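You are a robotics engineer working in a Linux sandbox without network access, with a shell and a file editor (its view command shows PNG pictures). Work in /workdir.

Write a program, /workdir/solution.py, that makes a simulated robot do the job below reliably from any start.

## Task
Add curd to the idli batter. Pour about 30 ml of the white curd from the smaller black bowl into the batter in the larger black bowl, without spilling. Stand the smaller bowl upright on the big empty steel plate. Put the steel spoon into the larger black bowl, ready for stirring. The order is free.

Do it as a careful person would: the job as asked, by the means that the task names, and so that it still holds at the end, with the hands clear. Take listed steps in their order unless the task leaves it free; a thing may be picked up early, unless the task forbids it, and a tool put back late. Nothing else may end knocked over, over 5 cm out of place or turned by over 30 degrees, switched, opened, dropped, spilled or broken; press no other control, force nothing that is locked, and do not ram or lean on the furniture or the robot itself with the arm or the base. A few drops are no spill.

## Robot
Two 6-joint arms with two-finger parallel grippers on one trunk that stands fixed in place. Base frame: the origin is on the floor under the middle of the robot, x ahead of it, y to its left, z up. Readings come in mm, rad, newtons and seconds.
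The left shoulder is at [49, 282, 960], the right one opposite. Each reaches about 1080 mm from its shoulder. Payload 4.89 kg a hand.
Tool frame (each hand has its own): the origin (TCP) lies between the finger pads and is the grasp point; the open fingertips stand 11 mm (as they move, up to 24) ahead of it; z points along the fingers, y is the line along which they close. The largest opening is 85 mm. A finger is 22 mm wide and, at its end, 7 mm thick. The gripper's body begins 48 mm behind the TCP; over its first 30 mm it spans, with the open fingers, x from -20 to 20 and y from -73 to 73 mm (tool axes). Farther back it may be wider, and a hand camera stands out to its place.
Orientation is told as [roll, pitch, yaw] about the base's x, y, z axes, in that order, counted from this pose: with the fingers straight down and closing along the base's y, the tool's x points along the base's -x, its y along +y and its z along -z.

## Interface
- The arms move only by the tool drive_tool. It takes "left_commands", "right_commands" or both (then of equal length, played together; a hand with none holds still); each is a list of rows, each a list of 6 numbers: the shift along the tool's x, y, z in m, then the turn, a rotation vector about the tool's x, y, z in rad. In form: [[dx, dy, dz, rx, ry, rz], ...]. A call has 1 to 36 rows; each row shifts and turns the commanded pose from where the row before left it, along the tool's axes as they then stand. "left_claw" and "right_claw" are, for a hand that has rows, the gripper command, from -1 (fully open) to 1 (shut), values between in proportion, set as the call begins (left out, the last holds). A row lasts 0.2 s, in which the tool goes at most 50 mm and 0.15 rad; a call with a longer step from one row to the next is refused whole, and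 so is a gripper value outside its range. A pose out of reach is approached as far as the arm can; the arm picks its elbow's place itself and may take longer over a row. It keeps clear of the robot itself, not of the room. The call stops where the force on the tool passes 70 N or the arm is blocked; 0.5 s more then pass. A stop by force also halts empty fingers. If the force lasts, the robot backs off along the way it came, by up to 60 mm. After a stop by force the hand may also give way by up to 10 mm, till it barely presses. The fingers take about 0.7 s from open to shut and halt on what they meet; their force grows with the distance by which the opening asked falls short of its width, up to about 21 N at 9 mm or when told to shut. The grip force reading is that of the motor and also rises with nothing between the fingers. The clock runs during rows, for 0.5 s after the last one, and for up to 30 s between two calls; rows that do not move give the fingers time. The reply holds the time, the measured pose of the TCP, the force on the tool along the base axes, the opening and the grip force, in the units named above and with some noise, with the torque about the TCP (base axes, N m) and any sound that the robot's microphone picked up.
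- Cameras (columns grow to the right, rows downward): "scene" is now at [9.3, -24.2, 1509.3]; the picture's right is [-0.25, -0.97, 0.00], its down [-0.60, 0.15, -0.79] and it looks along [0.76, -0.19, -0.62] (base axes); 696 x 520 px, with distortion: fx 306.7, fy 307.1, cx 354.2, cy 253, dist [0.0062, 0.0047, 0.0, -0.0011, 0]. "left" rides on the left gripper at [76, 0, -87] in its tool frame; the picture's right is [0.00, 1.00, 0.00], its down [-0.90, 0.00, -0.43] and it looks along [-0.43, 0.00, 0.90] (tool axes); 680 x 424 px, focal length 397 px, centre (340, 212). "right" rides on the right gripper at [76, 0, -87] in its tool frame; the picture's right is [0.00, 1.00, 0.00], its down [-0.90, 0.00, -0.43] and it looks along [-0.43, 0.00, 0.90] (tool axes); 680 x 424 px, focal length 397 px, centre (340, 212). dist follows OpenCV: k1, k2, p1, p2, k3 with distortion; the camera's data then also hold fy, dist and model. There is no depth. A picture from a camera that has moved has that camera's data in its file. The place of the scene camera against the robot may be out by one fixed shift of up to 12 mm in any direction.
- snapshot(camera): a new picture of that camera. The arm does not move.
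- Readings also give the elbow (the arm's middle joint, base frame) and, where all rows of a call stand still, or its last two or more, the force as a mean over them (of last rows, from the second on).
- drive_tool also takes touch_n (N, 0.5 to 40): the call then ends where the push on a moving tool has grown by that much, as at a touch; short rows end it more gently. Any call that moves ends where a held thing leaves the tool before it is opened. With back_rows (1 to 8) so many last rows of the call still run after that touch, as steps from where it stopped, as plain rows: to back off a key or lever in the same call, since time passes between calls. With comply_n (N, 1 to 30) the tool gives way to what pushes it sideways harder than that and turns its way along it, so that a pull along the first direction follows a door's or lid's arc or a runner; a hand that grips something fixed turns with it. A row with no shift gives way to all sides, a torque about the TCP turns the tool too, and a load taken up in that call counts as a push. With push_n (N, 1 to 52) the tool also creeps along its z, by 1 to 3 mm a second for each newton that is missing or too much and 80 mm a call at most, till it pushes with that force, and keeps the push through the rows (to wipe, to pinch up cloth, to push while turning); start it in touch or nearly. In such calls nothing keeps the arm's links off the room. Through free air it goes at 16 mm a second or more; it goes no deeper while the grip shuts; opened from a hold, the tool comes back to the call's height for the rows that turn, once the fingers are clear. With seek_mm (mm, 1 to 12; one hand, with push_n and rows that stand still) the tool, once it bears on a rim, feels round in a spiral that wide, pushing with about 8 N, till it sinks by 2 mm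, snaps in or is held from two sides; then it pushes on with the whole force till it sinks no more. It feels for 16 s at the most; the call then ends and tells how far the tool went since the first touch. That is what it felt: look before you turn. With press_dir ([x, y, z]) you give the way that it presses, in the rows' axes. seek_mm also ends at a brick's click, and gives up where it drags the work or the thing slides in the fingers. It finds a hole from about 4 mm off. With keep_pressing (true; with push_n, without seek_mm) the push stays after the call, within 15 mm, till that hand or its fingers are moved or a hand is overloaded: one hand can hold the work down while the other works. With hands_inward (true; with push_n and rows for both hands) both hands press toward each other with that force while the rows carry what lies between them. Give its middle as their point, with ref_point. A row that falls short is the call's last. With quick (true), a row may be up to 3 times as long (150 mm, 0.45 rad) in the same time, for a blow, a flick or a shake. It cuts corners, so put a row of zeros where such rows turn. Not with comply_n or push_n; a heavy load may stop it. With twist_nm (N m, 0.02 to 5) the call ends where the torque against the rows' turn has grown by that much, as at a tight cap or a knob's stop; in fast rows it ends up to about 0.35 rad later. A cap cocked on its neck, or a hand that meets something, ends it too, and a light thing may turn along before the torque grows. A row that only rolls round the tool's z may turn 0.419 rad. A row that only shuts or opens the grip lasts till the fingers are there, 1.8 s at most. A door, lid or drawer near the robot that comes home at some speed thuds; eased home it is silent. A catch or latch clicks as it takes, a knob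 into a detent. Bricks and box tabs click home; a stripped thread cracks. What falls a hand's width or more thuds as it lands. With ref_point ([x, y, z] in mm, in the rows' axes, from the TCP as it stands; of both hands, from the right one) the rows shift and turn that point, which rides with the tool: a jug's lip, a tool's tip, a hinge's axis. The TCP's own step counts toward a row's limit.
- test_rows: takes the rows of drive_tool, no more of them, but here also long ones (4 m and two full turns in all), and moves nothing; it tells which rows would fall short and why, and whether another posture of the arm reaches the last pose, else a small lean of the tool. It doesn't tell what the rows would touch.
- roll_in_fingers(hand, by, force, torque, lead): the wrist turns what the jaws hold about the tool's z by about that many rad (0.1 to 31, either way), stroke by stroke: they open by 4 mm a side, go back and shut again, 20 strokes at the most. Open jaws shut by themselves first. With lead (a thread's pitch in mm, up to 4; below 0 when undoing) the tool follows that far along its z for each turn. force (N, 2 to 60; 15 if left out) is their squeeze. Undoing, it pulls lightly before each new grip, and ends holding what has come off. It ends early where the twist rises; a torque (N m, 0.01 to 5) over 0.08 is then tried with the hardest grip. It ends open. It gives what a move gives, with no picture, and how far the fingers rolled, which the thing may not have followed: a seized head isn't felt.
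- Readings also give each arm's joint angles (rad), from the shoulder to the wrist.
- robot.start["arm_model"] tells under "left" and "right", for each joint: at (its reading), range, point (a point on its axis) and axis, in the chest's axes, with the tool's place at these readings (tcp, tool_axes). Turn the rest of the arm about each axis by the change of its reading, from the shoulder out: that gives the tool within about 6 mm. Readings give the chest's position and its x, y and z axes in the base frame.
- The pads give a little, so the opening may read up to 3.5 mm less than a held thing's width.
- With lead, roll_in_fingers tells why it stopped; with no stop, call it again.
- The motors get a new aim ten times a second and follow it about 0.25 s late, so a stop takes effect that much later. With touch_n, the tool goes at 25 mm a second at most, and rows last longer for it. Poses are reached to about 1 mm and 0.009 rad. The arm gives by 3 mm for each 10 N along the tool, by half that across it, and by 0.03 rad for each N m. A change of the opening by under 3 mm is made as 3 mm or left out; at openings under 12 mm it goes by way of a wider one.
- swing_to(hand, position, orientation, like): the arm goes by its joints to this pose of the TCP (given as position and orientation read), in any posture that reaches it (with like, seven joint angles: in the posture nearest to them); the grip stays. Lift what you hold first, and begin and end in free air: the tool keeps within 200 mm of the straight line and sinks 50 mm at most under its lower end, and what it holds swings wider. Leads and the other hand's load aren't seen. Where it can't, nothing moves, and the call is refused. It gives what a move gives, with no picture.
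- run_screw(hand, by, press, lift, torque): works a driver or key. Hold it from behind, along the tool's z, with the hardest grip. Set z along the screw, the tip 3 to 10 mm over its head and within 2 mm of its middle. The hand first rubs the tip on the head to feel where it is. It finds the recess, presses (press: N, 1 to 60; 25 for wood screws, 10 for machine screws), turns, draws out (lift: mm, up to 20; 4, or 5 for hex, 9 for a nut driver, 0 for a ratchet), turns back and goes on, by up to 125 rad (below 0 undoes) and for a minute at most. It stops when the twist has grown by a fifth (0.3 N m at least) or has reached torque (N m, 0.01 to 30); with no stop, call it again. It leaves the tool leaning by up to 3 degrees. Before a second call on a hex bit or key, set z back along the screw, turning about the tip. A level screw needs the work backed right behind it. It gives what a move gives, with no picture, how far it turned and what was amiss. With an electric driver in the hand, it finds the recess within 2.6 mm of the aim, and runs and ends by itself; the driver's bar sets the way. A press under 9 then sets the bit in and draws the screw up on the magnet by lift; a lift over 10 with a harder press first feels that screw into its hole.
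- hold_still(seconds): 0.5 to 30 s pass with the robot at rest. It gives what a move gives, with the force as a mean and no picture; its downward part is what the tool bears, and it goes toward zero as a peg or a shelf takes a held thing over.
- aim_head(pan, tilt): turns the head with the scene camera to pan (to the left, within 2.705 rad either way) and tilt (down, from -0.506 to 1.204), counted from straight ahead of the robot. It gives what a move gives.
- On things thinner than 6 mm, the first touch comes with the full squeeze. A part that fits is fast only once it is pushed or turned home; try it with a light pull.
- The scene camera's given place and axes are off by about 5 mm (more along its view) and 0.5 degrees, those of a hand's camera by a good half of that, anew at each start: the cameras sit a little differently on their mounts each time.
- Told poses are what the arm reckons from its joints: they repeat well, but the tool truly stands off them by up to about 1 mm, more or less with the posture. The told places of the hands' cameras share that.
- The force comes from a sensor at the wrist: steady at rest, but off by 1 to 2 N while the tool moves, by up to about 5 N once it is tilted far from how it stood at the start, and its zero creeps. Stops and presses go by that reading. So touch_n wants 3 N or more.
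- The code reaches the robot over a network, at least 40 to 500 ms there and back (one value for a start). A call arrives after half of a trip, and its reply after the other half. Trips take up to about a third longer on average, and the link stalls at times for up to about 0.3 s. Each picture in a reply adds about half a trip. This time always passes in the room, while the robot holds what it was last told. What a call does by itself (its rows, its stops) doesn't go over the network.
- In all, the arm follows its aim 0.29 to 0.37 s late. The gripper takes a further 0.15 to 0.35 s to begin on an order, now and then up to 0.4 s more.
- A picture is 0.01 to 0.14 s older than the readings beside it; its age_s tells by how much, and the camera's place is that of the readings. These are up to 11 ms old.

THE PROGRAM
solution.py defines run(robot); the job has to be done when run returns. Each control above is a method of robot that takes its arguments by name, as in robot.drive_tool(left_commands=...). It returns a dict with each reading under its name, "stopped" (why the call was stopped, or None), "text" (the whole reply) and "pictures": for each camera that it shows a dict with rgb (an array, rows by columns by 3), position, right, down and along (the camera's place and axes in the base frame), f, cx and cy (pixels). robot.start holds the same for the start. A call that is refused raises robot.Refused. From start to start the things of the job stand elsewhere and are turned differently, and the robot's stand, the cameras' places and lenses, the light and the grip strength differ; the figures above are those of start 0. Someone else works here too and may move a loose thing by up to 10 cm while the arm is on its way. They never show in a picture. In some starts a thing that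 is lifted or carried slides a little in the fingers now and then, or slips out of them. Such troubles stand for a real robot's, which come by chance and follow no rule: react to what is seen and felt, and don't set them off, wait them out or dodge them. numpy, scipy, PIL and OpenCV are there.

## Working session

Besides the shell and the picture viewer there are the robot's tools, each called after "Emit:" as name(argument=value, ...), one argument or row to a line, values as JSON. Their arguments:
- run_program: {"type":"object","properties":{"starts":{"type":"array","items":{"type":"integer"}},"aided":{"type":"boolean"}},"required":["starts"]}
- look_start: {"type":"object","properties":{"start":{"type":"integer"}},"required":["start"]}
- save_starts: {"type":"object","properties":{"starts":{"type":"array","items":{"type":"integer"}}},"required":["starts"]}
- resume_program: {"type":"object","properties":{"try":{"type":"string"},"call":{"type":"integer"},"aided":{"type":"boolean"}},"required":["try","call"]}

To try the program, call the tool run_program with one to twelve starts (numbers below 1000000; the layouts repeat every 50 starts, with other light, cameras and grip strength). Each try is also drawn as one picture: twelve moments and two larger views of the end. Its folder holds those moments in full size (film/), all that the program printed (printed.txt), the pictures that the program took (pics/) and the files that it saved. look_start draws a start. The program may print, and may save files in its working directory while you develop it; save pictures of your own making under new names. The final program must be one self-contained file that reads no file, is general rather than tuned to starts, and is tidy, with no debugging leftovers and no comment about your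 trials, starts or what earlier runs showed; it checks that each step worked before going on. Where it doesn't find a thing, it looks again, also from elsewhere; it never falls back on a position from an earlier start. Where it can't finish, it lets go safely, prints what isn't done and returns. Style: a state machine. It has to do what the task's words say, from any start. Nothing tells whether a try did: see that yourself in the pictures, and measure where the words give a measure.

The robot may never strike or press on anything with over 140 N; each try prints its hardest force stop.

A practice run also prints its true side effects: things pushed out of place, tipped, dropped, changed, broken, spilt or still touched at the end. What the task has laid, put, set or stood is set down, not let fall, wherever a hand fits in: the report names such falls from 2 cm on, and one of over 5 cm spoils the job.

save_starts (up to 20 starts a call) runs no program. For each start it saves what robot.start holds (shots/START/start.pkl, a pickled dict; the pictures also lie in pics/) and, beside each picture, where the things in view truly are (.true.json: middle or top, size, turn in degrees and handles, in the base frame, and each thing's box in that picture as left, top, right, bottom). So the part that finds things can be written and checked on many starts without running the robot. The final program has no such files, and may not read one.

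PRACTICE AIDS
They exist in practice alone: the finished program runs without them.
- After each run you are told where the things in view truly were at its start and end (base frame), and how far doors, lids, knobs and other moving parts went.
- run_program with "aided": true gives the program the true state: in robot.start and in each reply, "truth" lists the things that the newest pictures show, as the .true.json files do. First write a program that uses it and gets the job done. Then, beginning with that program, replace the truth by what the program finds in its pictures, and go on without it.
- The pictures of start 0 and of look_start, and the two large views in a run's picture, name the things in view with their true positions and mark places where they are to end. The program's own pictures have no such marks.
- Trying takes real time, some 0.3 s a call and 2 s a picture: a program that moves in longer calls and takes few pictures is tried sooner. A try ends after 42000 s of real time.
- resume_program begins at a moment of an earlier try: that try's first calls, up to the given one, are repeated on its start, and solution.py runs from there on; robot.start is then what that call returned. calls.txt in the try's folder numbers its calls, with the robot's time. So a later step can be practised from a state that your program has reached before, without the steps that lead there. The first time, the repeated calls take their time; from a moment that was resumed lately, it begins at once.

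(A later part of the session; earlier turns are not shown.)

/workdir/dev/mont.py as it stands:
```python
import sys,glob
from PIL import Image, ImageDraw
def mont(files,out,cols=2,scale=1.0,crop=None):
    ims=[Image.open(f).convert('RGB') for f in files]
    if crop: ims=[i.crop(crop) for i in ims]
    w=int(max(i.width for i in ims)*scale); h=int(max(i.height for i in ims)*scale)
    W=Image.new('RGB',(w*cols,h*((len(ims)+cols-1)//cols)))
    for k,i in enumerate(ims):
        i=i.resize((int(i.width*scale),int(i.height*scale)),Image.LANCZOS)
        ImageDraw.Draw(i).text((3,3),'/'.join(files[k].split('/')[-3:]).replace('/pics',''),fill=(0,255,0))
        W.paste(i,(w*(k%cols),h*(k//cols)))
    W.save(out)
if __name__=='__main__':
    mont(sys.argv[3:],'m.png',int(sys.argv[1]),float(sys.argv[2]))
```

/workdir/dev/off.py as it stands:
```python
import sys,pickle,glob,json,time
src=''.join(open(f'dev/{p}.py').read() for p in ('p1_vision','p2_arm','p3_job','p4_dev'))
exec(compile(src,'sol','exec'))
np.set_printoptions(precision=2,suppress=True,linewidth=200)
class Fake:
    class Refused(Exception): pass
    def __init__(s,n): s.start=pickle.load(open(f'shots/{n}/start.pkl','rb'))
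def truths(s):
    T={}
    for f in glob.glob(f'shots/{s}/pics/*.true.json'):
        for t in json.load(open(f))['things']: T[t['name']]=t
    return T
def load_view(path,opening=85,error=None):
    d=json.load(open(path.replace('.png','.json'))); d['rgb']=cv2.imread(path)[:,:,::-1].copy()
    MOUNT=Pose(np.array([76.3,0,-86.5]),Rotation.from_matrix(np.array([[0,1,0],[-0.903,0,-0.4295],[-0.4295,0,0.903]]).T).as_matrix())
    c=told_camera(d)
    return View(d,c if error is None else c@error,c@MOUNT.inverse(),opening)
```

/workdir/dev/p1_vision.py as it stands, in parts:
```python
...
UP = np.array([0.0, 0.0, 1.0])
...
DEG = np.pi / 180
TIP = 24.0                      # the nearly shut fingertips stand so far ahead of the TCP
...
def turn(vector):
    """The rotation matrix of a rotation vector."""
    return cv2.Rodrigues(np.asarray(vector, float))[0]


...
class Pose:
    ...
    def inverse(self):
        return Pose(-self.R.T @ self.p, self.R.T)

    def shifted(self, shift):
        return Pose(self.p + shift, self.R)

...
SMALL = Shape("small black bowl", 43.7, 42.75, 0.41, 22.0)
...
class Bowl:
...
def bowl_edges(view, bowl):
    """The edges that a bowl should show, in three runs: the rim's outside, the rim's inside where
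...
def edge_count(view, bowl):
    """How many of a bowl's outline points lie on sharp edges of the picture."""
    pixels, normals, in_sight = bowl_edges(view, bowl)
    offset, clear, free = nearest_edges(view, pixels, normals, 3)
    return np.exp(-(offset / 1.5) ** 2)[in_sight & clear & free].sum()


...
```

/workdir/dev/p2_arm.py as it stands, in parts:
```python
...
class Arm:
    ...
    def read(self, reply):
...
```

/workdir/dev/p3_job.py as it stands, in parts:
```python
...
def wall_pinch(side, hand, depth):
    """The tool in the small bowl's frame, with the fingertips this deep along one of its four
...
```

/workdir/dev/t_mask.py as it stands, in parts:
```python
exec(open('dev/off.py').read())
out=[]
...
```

View /workdir/m.png

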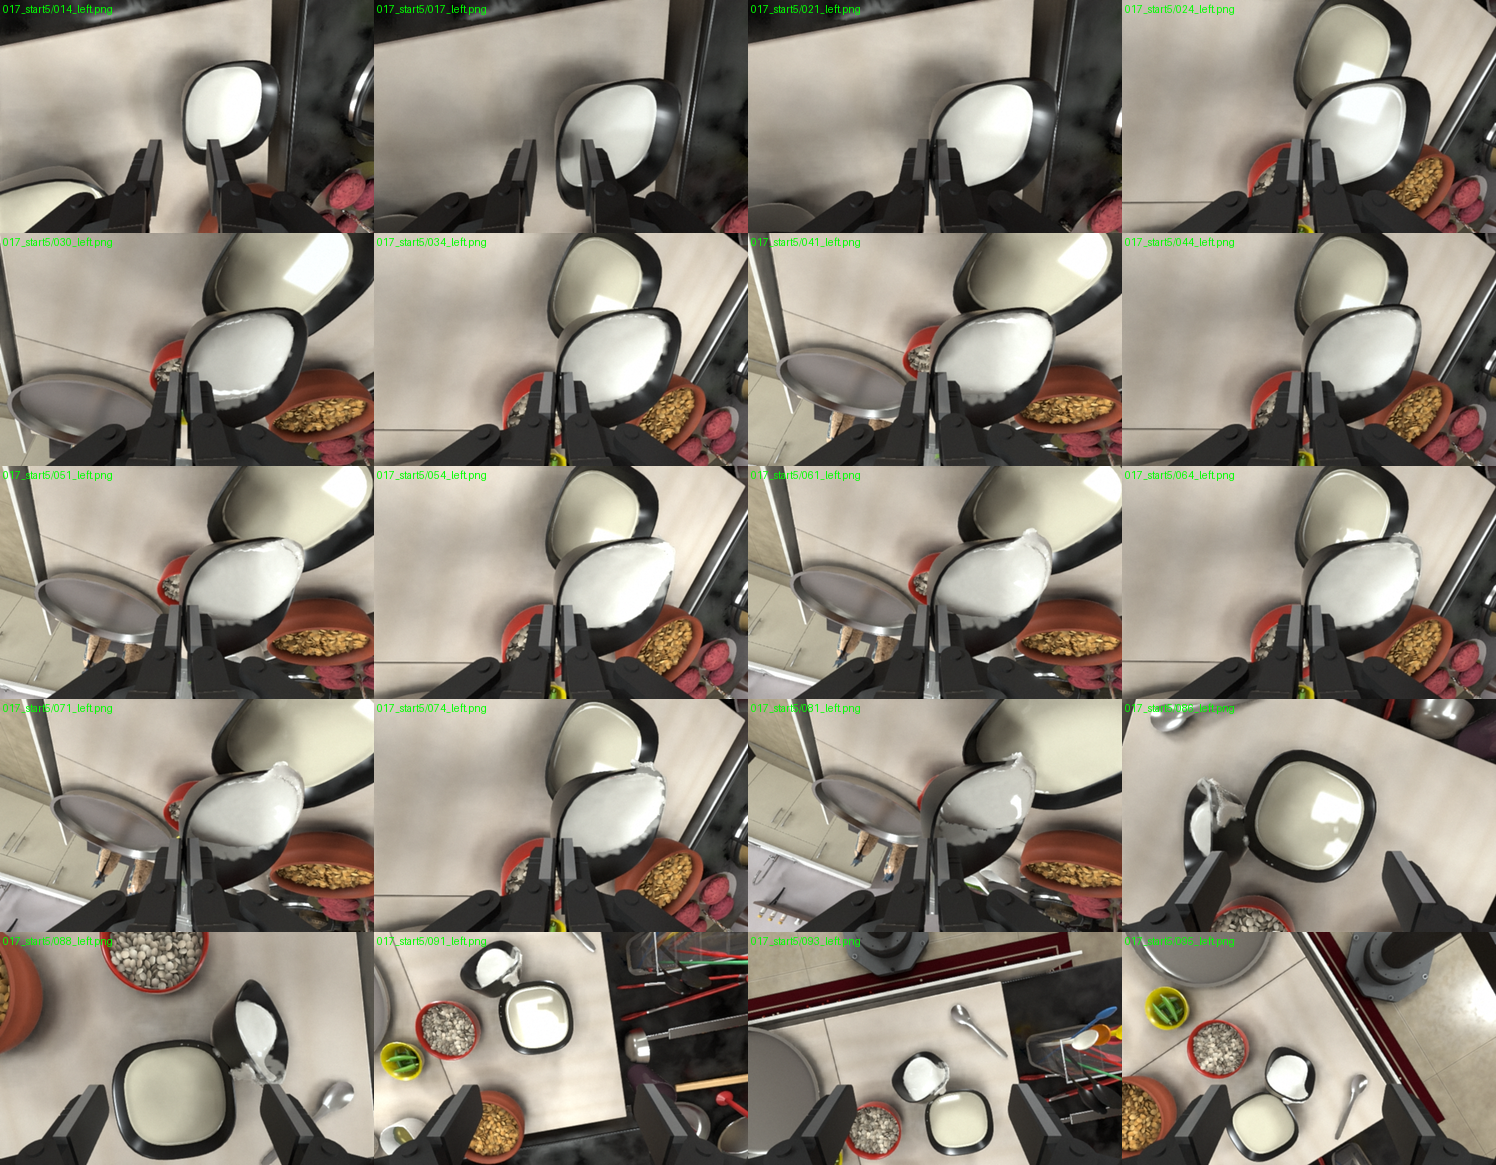

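View /workdir/runs/017_start4/film.png

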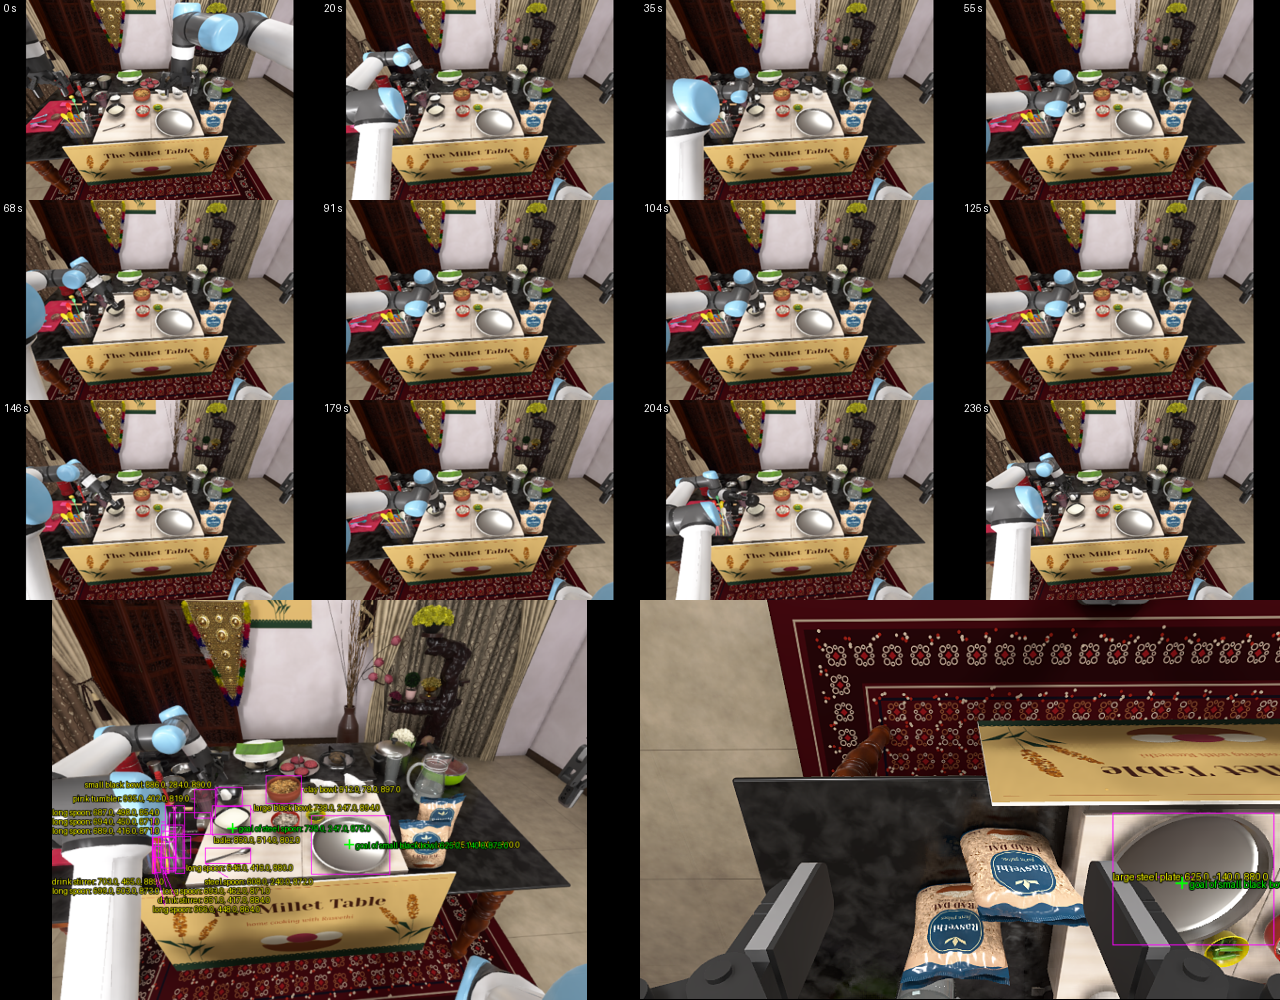

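```bash
cd /workdir && cat > dev/t_slide.py <<'EOF'
exec(open('dev/off.py').read())
run,side,hand,depth,level=sys.argv[1],int(sys.argv[2]),int(sys.argv[3]),float(sys.argv[4]),float(sys.argv[5])
held=wall_pinch(side,hand,depth).inverse(); out=[]
for n in sys.argv[6:]:
    v=load_view(f'runs/{run}/pics/{int(n):03d}_left.png',2.5)
    sl=np.arange(-4,15)
    c=np.array([edge_count(v,Bowl(SMALL,v.tool@held.shifted(UP*s),None)) for s in sl])
    print(n,'best',sl[c.argmax()],c.round().astype(int))
    im=(v.rgb[:,:,::-1]**0.7*255).astype(np.uint8).copy()
    for s,col in ((0,(0,255,0)),(8,(0,0,255))):
        p,_,ok=bowl_edges(v,Bowl(SMALL,v.tool@held.shifted(UP*s),None))
        for q in p[:120]: cv2.circle(im,tuple(int(round(a)) for a in q),1,col,-1)
    im=im[100:400,300:620] if hand<0 else im[100:400,60:380]
    im=cv2.resize(im,None,fx=1.2,fy=1.2); cv2.putText(im,n,(5,20),0,.7,(255,255,0),2); out.append(im)
while len(out)%4: out.append(out[0]*0)
cv2.imwrite('m.png',np.vstack([np.hstack(out[k:k+4]) for k in range(0,len(out),4)]))
EOF
python dev/t_slide.py 017_start5 2 -1 14.3 29.8 21 24 30 34 54 71 74 81; grep -rn "slid\|slip\|left the tool" runs/*/printed.txt | cut -c1-200 | head
```

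```text
21 best 0 [ 5  6 11 20 20 17 10  6  5  7  6  4  4  4  3  3  3  3  3]
24 best 2 [ 6  6  6  9 14 21 27 23 14  9 14  7  5  5  5  4  4  4  4]
30 best 7 [ 4  4  4  5  7 10  8 10 16 26 36 37 27  9  5  5  4  4  4]
34 best 5 [ 5  5  6  6  7  8 12 18 27 34 30 18 17 17 10  6  4  4  4]
54 best 11 [ 4  2  3  2  5  1  3  1  2  3  4  4  5  9 17 21 17 15 12]
71 best 13 [ 0  0  0  0  0  2  3  1  1  0  1  4  5  4  7 12 13 15 12]
74 best 14 [ 2  2  3  4  3  3  2  2  5  2  5  2  3  2  3  3  6 13 17]
81 best 9 [2 0 0 0 1 1 1 0 1 2 1 0 1 2 1 1 0 0 0]
runs/010_start10/printed.txt:168:gauge: the small bowl has slid to the fingertips
runs/013_start2/printed.txt:19:<run_path>.Trouble: the left hand did not get where it should (stopped in row 8 (left hand): the held thing left the tool; the commanded pose is now the measured one)
runs/017_start5/printed.txt:17:pour: the left hand did not get where it should (stopped in row 4 (left hand): the held thing left the tool; the commanded pose is now the measured one)
```

View /workdir/m.png

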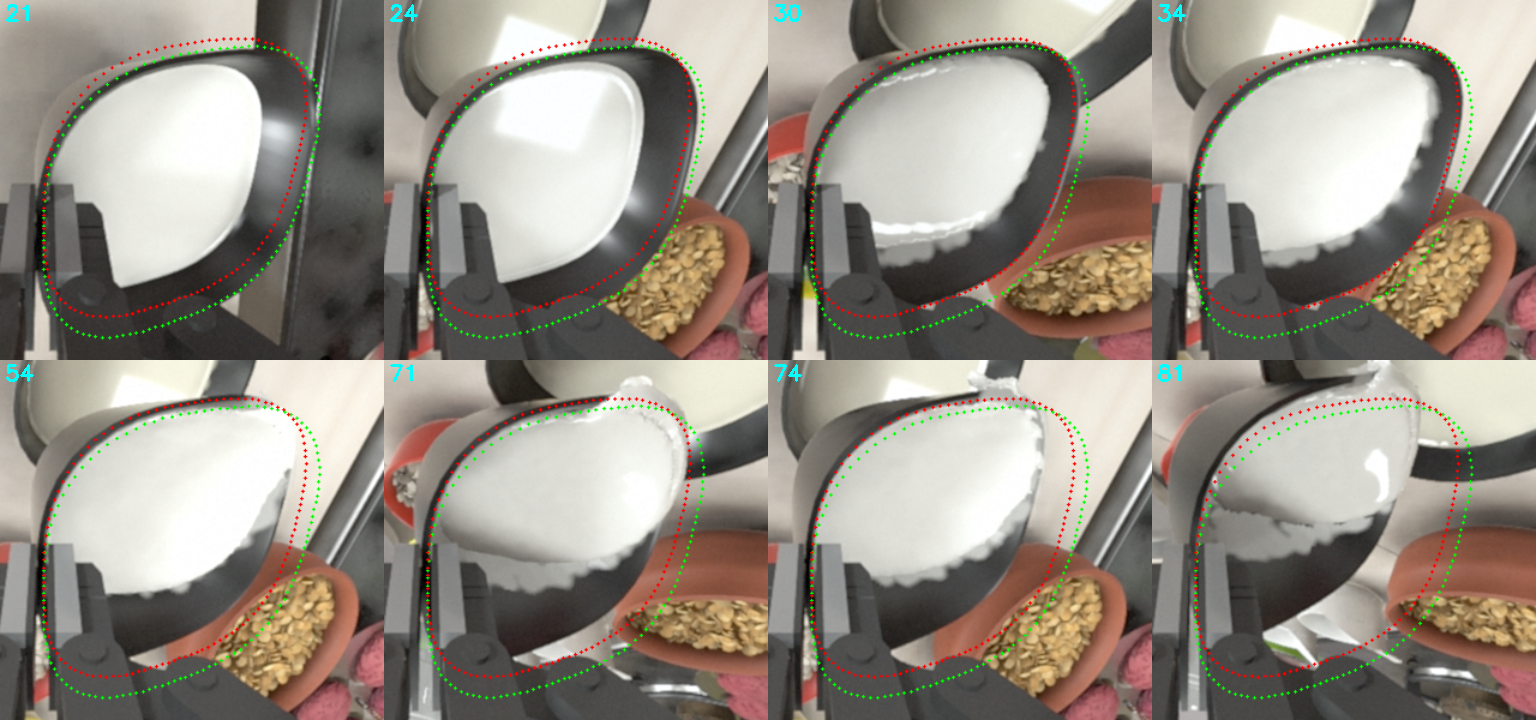

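```bash
cd /workdir && cat > dev/t_slide2.py <<'EOF'
exec(open('dev/off.py').read())
run,side,hand,depth=sys.argv[1],int(sys.argv[2]),int(sys.argv[3]),float(sys.argv[4])
held=wall_pinch(side,hand,depth).inverse(); out=[]
def moved(s,droop,pivot,sx=0):
    spin=turn(np.array([droop,pivot,0])*DEG); tips=UP*(TIP-3)
    return Pose(tips-spin@tips,spin)@held.shifted(np.array([sx,0,s]))
for n in sys.argv[5:]:
    v=load_view(f'runs/{run}/pics/{int(n):03d}_left.png',2.5)
    best=max((edge_count(v,Bowl(SMALL,v.tool@moved(s,d,p),None)),s,d,p) for s in range(-2,17,2) for d in range(-3,31,3) for d in [d*-hand] for p in range(-15,16,3))
    _,s,d,p=best; sx=0
    for it in range(4):
        c,s,d,p,sx=max((edge_count(v,Bowl(SMALL,v.tool@moved(s+a,d+b,p+e,sx+g),None)),s+a,d+b,p+e,sx+g) for a in (-.7,0,.7) for b in (-1,0,1) for e in (-1,0,1) for g in (-.7,0,.7))
    print(n,'count %.0f slide %.1f droop %.0f pivot %.0f x %.1f'%(c,s,d,p,sx))
    im=(v.rgb[:,:,::-1]**0.7*255).astype(np.uint8).copy()
    q,_,ok=bowl_edges(v,Bowl(SMALL,v.tool@moved(s,d,p,sx),None))
    for q in q[:120]: cv2.circle(im,tuple(int(round(a)) for a in q),1,(0,255,0),-1)
    im=im[100:400,300:620] if hand<0 else im[100:400,60:380]
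    im=cv2.resize(im,None,fx=1.2,fy=1.2); cv2.putText(im,n,(5,20),0,.7,(255,255,0),2); out.append(im)
while len(out)%4: out.append(out[0]*0)
cv2.imwrite('m.png',np.vstack([np.hstack(out[k:k+4]) for k in range(0,len(out),4)]))
EOF
time python dev/t_slide2.py 017_start5 2 -1 14.3 21 24 30 34 41 44 51 54 61 64 74 81
```

```text
21 count 25 slide -1.3 droop 1 pivot -1 x 0.0
24 count 44 slide 2.7 droop 0 pivot -1 x -0.7
30 count 51 slide 6.7 droop 0 pivot 1 x 0.0
34 count 30 slide 0.0 droop 3 pivot 3 x 0.0
41 count 41 slide 8.0 droop 0 pivot 0 x -0.7
44 count 39 slide 10.0 droop 3 pivot 3 x -0.7
51 count 36 slide 10.0 droop 4 pivot 1 x 0.0
54 count 31 slide 10.7 droop 3 pivot 3 x -0.7
61 count 25 slide 9.4 droop 5 pivot -1 x 0.0
64 count 23 slide 10.7 droop 3 pivot 3 x -0.7
74 count 31 slide 14.0 droop 6 pivot 3 x -1.4
81 count 32 slide 13.4 droop 11 pivot 8 x 1.4
real	0m28.889s
user	0m27.173s
sys	0m0.098s
```

View /workdir/m.png

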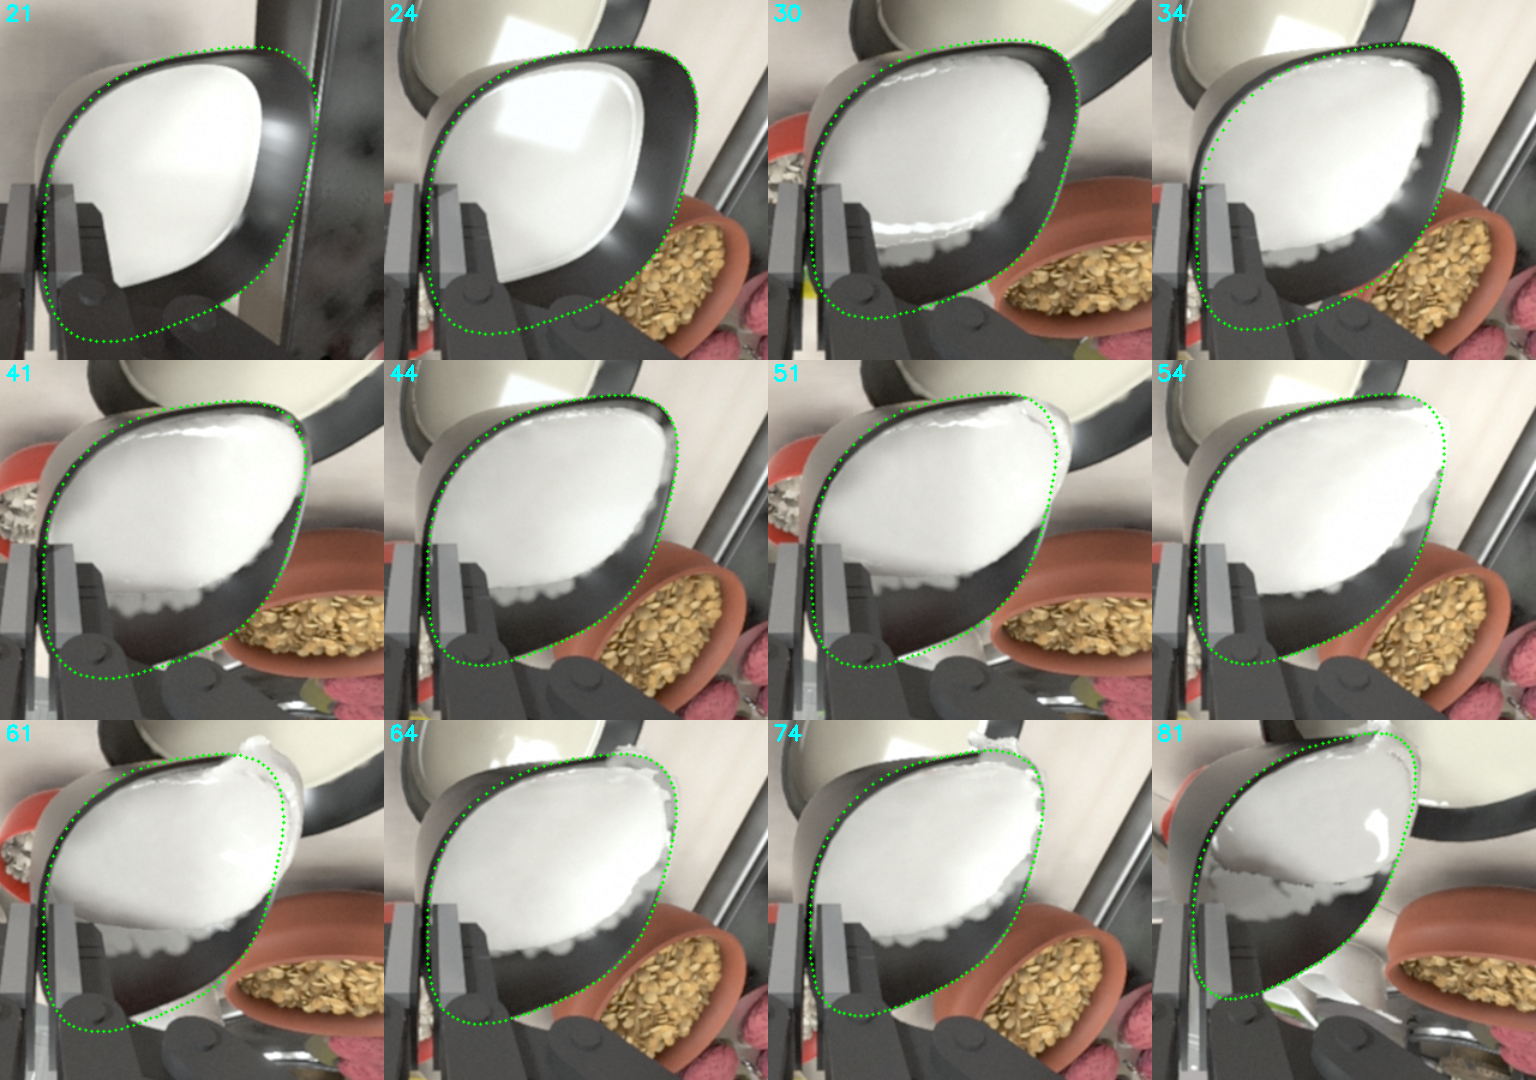

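```bash
cd /workdir && cut -c1-200 runs/013_start2/printed.txt | head -20; cat runs/013_start2/calls.txt | tail -8; ls runs/013_start2/pics | grep left.png | tr '\n' ' '; echo; for r in runs/01[0-5]*; do echo $r $(grep -o "depth [0-9.]*" $r/printed.txt | awk '{printf "%.0f\n",$2}' | uniq | tr '\n' ' '); done; grep -h "^\[\|held" runs/010_start10/printed.txt | cut -c1-120 | sed -n '1,70p'
```

```text
curd level 25.54 batter 33.15
[85] WEIGHT 201.6 g [217.0, 213.0, 172.0, 190.0, 217.0]
Traceback (most recent call last):
  File "solution.py", line 1201, in run
    J.carry(tilted_bowl(J.large.pose.p, corner, J.way, 0.0).shifted(UP * GAUGE_LIFT))
    ~~~~~~~^^^^^^^^^^^^^^^^^^^^^^^^^^^^^^^^^^^^^^^^^^^^^^^^^^^^^^^^^^^^^^^^^^^^^^^^^^
  File "solution.py", line 932, in carry
    self.arm.travel(pose @ self.held.inverse(), self.eye.board + CARRY, self.held, step=25, angle=0.09)
    ~~~~~~~~~~~~~~~^^^^^^^^^^^^^^^^^^^^^^^^^^^^^^^^^^^^^^^^^^^^^^^^^^^^^^^^^^^^^^^^^^^^^^^^^^^^^^^^^^^^
  File "solution.py", line 579, in travel
    self.move(*legs, **options)
    ~~~~~~~~~^^^^^^^^^^^^^^^^^^
  File "solution.py", line 545, in move
    raise Trouble(f"the {self.side} hand did not get where it should ({stopped or 'it fell short'})")
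<run_path>.Trouble: the left hand did not get where it should (stopped in row 8 (left hand): the held thing left the tool; the commanded pose is now the measured one)
45 79.2 s drive_tool
46 80.9 s hold_still
47 82.0 s drive_tool
48 83.6 s drive_tool
49 85.3 s hold_still
50 86.9 s drive_tool
51 88.6 s drive_tool
52 90.9 s drive_tool
000_left.png 004_left.png 006_left.png 009_left.png 011_left.png 014_left.png 020_left.png 
runs/010_start10 14 10 8 7 8 7 0
runs/011_start10
runs/012_start10
runs/013_start1
runs/013_start2
runs/013_start3
runs/013_start4
runs/013_start5
runs/013_start6
runs/014_start1
runs/014_start3
runs/015_start1 18
runs/015_start2 17 11
runs/015_start6 18 17
[0] park
[0] next_task
[0] find_batter
[11] find_curd
[20] grip_bowl
held [  0.45 -24.48  67.25] [ 0.72  0.35 -0.6 ] depth 13.87 34 27 0.7 tilt 0.92
[37] aim
held [-5.000e-02 -2.446e+01  7.152e+01] [ 0.72  0.05 -0.39] depth 9.6 50 38 0.99 tilt 0.27
[42] pour
held [ -0.15 -24.93  72.58] [ 1.02  0.41 -0.11] depth 8.41 38 0 0.81 tilt 27.43
[47.0] POUR tilt 28.0 amount 7.35 0.0
held [ -0.36 -25.46  73.54] [ 1.37  0.46 -0.09] depth 7.3 38 0 0.81 tilt 31.59
[51.5] POUR tilt 32.0 amount 0.74 -6.61
held [ -0.16 -25.27  73.17] [1.24 0.64 0.01] depth 7.72 36 0 0.77 tilt 35.86
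[56.0] POUR tilt 36.0 amount 0.72 -6.63
held [  0.24 -25.31  73.6 ] [1.38 1.26 0.01] depth 7.22 36 0 0.75 tilt 39.95
[60.5] POUR tilt 40.0 amount 0.84 -6.51
held [  0.24 -25.31  73.6 ] [1.38 1.26 0.01] depth 7.22 20 0 0.41 tilt 42.75
[65.0] POUR tilt 44.0 amount -0.71 -8.07
held [  0.24 -25.31  73.6 ] [1.38 1.26 0.01] depth 7.22 17 0 0.35 tilt 47.72
[69.4] POUR tilt 48.0 amount -0.2 -7.56
held [  0.24 -25.31  73.6 ] [1.38 1.26 0.01] depth 7.22 8 0 0.18 tilt 52.74
[74.0] POUR tilt 52.0 amount 4.94 -2.42
held [  0.24 -25.31  73.6 ] [1.38 1.26 0.01] depth 7.22 9 0 0.19 tilt 55.07
[86] gauge
held [  0.24 -25.31  73.6 ] [1.38 1.26 0.01] depth 7.22 9 0 0.2 tilt 2.36
[88] pour
held [  0.24 -25.31  73.6 ] [1.38 1.26 0.01] depth 7.22 14 0 0.28 tilt 50.62
[94.2] POUR tilt 52.0 amount 17.82 14.52
held [  0.24 -25.31  73.6 ] [1.38 1.26 0.01] depth 7.22 12 0 0.24 tilt 52.38
[98.7] POUR tilt 54.58 amount 18.26 14.96
held [  0.24 -25.31  73.6 ] [1.38 1.26 0.01] depth 7.22 14 0 0.29 tilt 58.49
[103.3] POUR tilt 57.09 amount 17.14 13.84
held [  0.24 -25.31  73.6 ] [1.38 1.26 0.01] depth 7.22 14 0 0.27 tilt 56.75
[107.9] POUR tilt 59.78 amount 16.77 13.47
held [  0.24 -25.31  73.6 ] [1.38 1.26 0.01] depth 7.22 16 0 0.31 tilt 60.12
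[112.5] POUR tilt 62.53 amount 16.88 13.58
held [  0.24 -25.31  73.6 ] [1.38 1.26 0.01] depth 7.22 13 0 0.25 tilt 62.59
[116.9] POUR tilt 65.27 amount 17.12 13.82
held [  0.24 -25.31  73.6 ] [1.38 1.26 0.01] depth 7.22 15 0 0.28 tilt 65.8
[121.5] POUR tilt 67.97 amount 17.43 14.13
held [  0.24 -25.31  73.6 ] [1.38 1.26 0.01] depth 7.22 17 0 0.33 tilt 69.28
[125.9] POUR tilt 70.61 amount 17.9 14.6
held [  0.24 -25.31  73.6 ] [1.38 1.26 0.01] depth 7.22 11 0 0.22 tilt 70.75
[130.4] POUR tilt 73.18 amount 17.26 13.96
held [  0.24 -25.31  73.6 ] [1.38 1.26 0.01] depth 7.22 14 0 0.27 tilt 74.12
[134.9] POUR tilt 75.85 amount 18.12 14.82
held [  0.24 -25.31  73.6 ] [1.38 1.26 0.01] depth 7.22 12 0 0.23 tilt 75.75
[139.3] POUR tilt 78.38 amount 17.89 14.59
held [  0.24 -25.31  73.6 ] [1.38 1.26 0.01] depth 7.22 13 0 0.25 tilt 78.38
[143.8] POUR tilt 80.95 amount 18.11 14.81
held [  0.24 -25.31  73.6 ] [1.38 1.26 0.01] depth 7.22 11 0 0.24 tilt 83.24
[148.1] POUR tilt 83.48 amount 19.36 16.06
held [  0.24 -25.31  73.6 ] [1.38 1.26 0.01] depth 7.22 15 0 0.31 tilt 86.94
[152.4] POUR tilt 85.0 amount 19.13 15.83
held [  0.24 -25.31  73.6 ] [1.38 1.26 0.01] depth 7.22 15 0 0.31 tilt 86.83
[156.2] POUR tilt 85.0 amount 18.74 15.44
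held [  0.24 -25.31  73.6 ] [1.38 1.26 0.01] depth 7.22 18 0 0.37 tilt 86.5
[160.1] POUR tilt 85.0 amount 19.01 15.71
held [  0.24 -25.31  73.6 ] [1.38 1.26 0.01] depth 7.22 14 0 0.29 tilt 86.72
[163.9] POUR tilt 85.0 amount 18.78 15.48
held [  0.24 -25.31  73.6 ] [1.38 1.26 0.01] depth 7.22 19 0 0.4 tilt 87.02
[167.9] POUR tilt 85.0 amount 19.3 16.0
held [  0.24 -25.31  73.6 ] [1.38 1.26 0.01] depth 7.22 17 0 0.35 tilt 86.24
[171.8] POUR tilt 85.0 amount 19.33 16.03
held [  0.24 -25.31  73.6 ] [1.38 1.26 0.01] depth 7.22 14 0 0.29 tilt 86.02
[175.7] POUR tilt 85.0 amount 19.04 15.74
held [  0.24 -25.31  73.6 ] [1.38 1.26 0.01] depth 7.22 19 0 0.4 tilt 86.17
[179.6] POUR tilt 85.0 amount 19.0 15.7
held [  0.24 -25.31  73.6 ] [1.38 1.26 0.01] depth 7.22 15 0 0.32 tilt 85.83
```

```bash
cd /workdir && python dev/mont.py 4 0.56 $(ls runs/017_start4/pics/*_left.png | tail -16)
```

```text
(no output)
```

View /workdir/m.png

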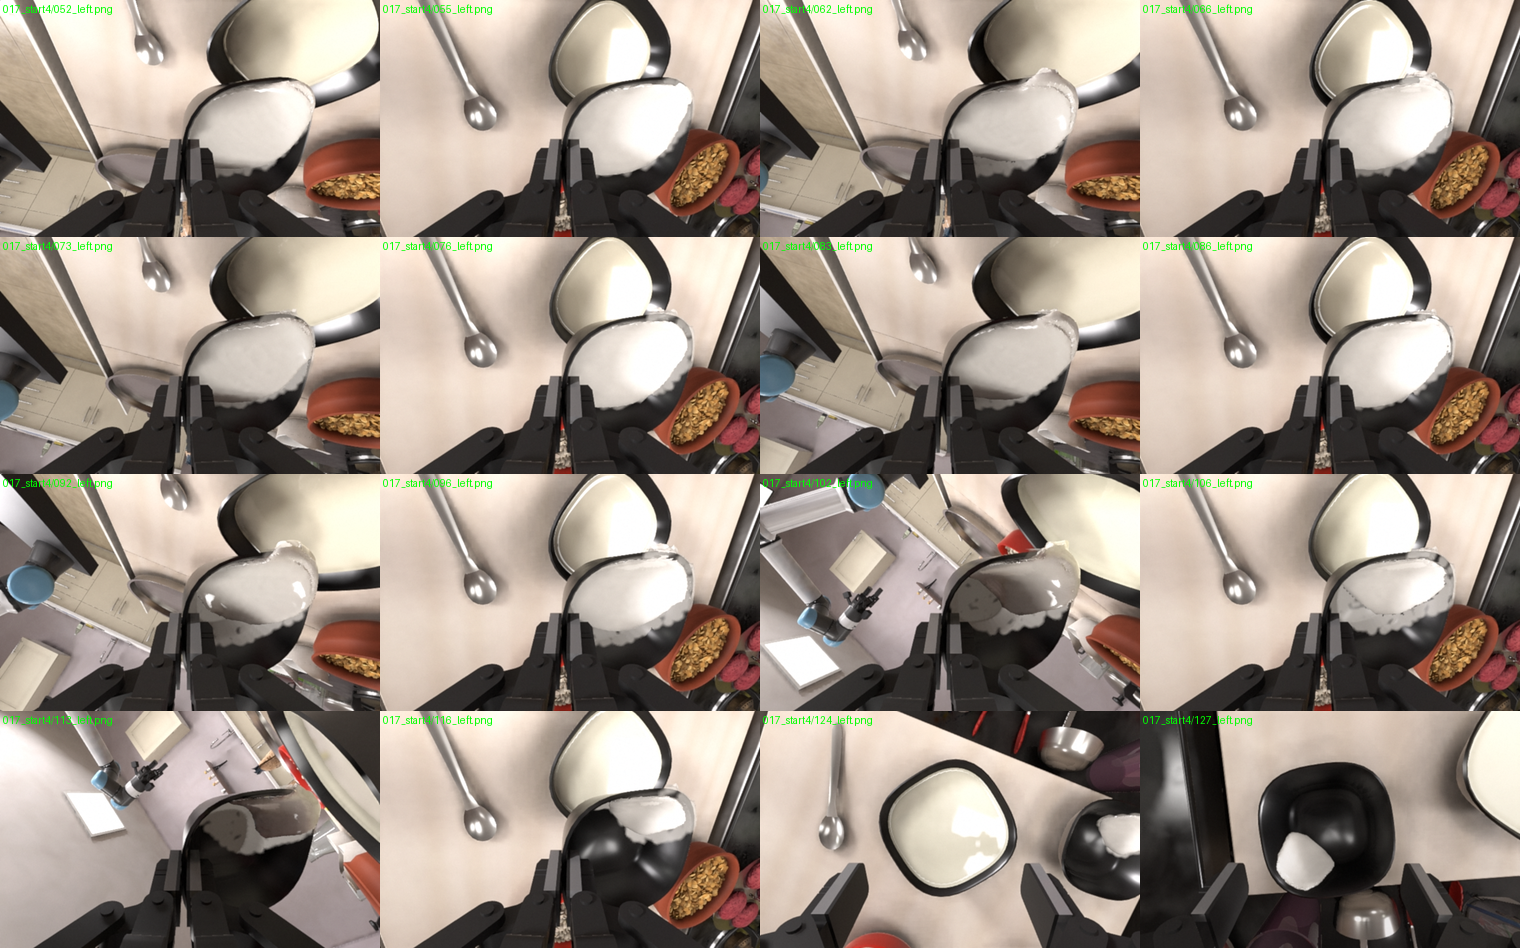

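```bash
cd /workdir && for s in 1 3 4 5 6; do echo "== 013_$s"; grep -v WEIGHT runs/013_start$s/printed.txt | cut -c1-110 | head -24; done; cat dev/x_weigh.py | head -60; python dev/mont.py 5 0.45 $(for s in 1 3 4 5 6; do ls runs/013_start$s/pics/*_left.png | awk '{a[NR]=$0} END{for(k=1;k<=5;k++) print a[int(7+(NR-7)*k/5)]}'; done)
```

```text
== 013_1
curd level 25.78 batter 33.17
Traceback (most recent call last):
  File "solution.py", line 1193, in run
    J.grip_bowl()
    ~~~~~~~~~~~^^
  File "solution.py", line 879, in grip_bowl
    self.arm.travel(tool.shifted(-tool.R[:, 2] * BACK_OFF), self.eye.board + CLEAR_HAND, opening=WALL_GAP)
    ~~~~~~~~~~~~~~~^^^^^^^^^^^^^^^^^^^^^^^^^^^^^^^^^^^^^^^^^^^^^^^^^^^^^^^^^^^^^^^^^^^^^^^^^^^^^^^^^^^^^^^
  File "solution.py", line 578, in travel
    raise Trouble("no way leads to the next pose")
<run_path>.Trouble: no way leads to the next pose
== 013_3
curd level 27.84 batter 33.2
over ([672.0, 229.0, 976.0], -116.0, 2) [672. 229. 976.]
[115] tilt 50 ([672.0, 227.0, 963.0], -128.0, 49) [672. 228. 963.]
batter 32.77 -3.1 ml 118
over ([671.0, 229.0, 977.0], -116.0, 2) [672. 230. 976.]
[234] tilt 56 ([674.0, 223.0, 965.0], -131.0, 54) [674. 225. 965.]
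batter 33.94 5.4 ml 120
over ([672.0, 229.0, 976.0], -116.0, 2) [672. 230. 975.]
[356] tilt 62 ([674.0, 222.0, 964.0], -136.0, 61) [674. 223. 965.]
batter 34.67 10.9 ml 116
== 013_4
curd level 29.94 batter 33.26
over ([722.0, 292.0, 976.0], -116.0, 1) [723. 292. 977.]
[108] tilt 50 ([723.0, 291.0, 964.0], -128.0, 49) [724. 291. 964.]
batter 35.86 19.5 ml 120
over ([722.0, 293.0, 978.0], -115.0, 1) [724. 293. 977.]
[221] tilt 56 ([725.0, 288.0, 967.0], -131.0, 55) [726. 289. 966.]
batter 37.5 32.4 ml 119
over ([723.0, 293.0, 978.0], -115.0, 1) [724. 293. 978.]
[336] tilt 62 ([726.0, 286.0, 968.0], -137.0, 62) [726. 286. 967.]
batter 33.26 0.0 ml 0
== 013_5
curd level 29.78 batter 33.26
Traceback (most recent call last):
  File "solution.py", line 1193, in run
    J.grip_bowl()
    ~~~~~~~~~~~^^
  File "solution.py", line 879, in grip_bowl
    self.arm.travel(tool.shifted(-tool.R[:, 2] * BACK_OFF), self.eye.board + CLEAR_HAND, opening=WALL_GAP)
    ~~~~~~~~~~~~~~~^^^^^^^^^^^^^^^^^^^^^^^^^^^^^^^^^^^^^^^^^^^^^^^^^^^^^^^^^^^^^^^^^^^^^^^^^^^^^^^^^^^^^^^
  File "solution.py", line 578, in travel
    raise Trouble("no way leads to the next pose")
<run_path>.Trouble: no way leads to the next pose
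== 013_6
curd level 25.5 batter 33.09
Traceback (most recent call last):
  File "solution.py", line 1193, in run
    J.grip_bowl()
    ~~~~~~~~~~~^^
  File "solution.py", line 879, in grip_bowl
    self.arm.travel(tool.shifted(-tool.R[:, 2] * BACK_OFF), self.eye.board + CLEAR_HAND, opening=WALL_GAP)
    ~~~~~~~~~~~~~~~^^^^^^^^^^^^^^^^^^^^^^^^^^^^^^^^^^^^^^^^^^^^^^^^^^^^^^^^^^^^^^^^^^^^^^^^^^^^^^^^^^^^^^^
  File "solution.py", line 578, in travel
    raise Trouble("no way leads to the next pose")
<run_path>.Trouble: no way leads to the next pose


import json
def run(robot):
    J=Job(robot); A=J.arm; E=J.eye
    def truth(name='small black bowl'):
        r=robot.snapshot(camera='left')
        t=next((t for t in r['truth'] if t['name']==name),None)
        return t and (t['centre'],t['yaw'],t['tilt'])
    def force(sec=1.0):
        r=robot.hold_still(seconds=sec); A.read(r); return r['left_mean force'][2]
    def weigh(G,n=5):
        # starts and ends open at G
        f=[force()]
        for k in range(n):
            A.grip(0); A.move([G.shifted(UP*5)]); f.append(force()); A.move([G]); A.grip(12); f.append(force())
        f=np.array(f); d=(f[:-2:2]+f[2::2])/2-f[1::2]
        print(f'[{A.time:.0f}] WEIGHT {d.mean()/9.81*1000:.1f} g', np.round(d/9.81*1000).tolist(), flush=True)
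    global log
    quiet=lambda *a: None
    loud=log; log=quiet
    J.park(); J.find_batter(); J.find_curd()
    print('curd level',round(J.small.level,2),'batter',round(J.first_level,2))
    J.watch_bowl=lambda: E.look()
    J.grip_bowl()
    G=J.small.pose@J.held.inverse(); held=J.held
    A.move([G]); A.grip(12); weigh(G)
    seq={0:(46,52,58),1:(50,56,62),2:(54,60,66)}[int(round(J.small.pose.p[0]))%3]
    for tilt in seq:
        A.grip(0); A.move([G.shifted(UP*10)],step=5)
        corner = pouring_corner(*J.pinch)
        cost, J.way = J.best_way(J.held, corner, bearing((A.tool @ J.held).R @ heading(corner)))
        J.carry(tilted_bowl(J.large.pose.p, corner, J.way, 0.0).shifted(UP * GAUGE_LIFT))
        print('over',truth(),np.round((A.tool@held)(UP*22)))
        A.move([J.pouring_tool(0.0)], step=15)
        J.tilt_to(30*DEG,0.06); J.tilt_to(tilt*DEG,0.015)
        A.wait(3)
        print(f'[{A.time:.0f}] tilt',tilt,truth(),np.round((A.tool@held)(UP*22)))
        J.tilt_to(0.0,0.08); A.wait(2)
        J.carry(J.small.pose.shifted(UP*15)); A.feel(G.shifted(-UP*1),1.5,3.5)
        A.grip(12); A.move([G]); weigh(G)
        A.grip(26); back=G.shifted(-G.R[:,2]*BACK_OFF); A.move([back],step=12)
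        view=E.look_at(J.small.pose.p+UP*30,215,-1.4)
        view=E.look_at(J.large.pose.p+UP*30,215,1.2); b=fit_standing_bowl(view,J.large)
        print('batter',round(b.level,2),round(LARGE.millilitres(J.first_level,b.level),1),'ml',b.level_found)
        if tilt!=seq[-1]:
            A.travel(back,E.board+CLEAR_HAND,opening=26); A.move([G],step=10)
```

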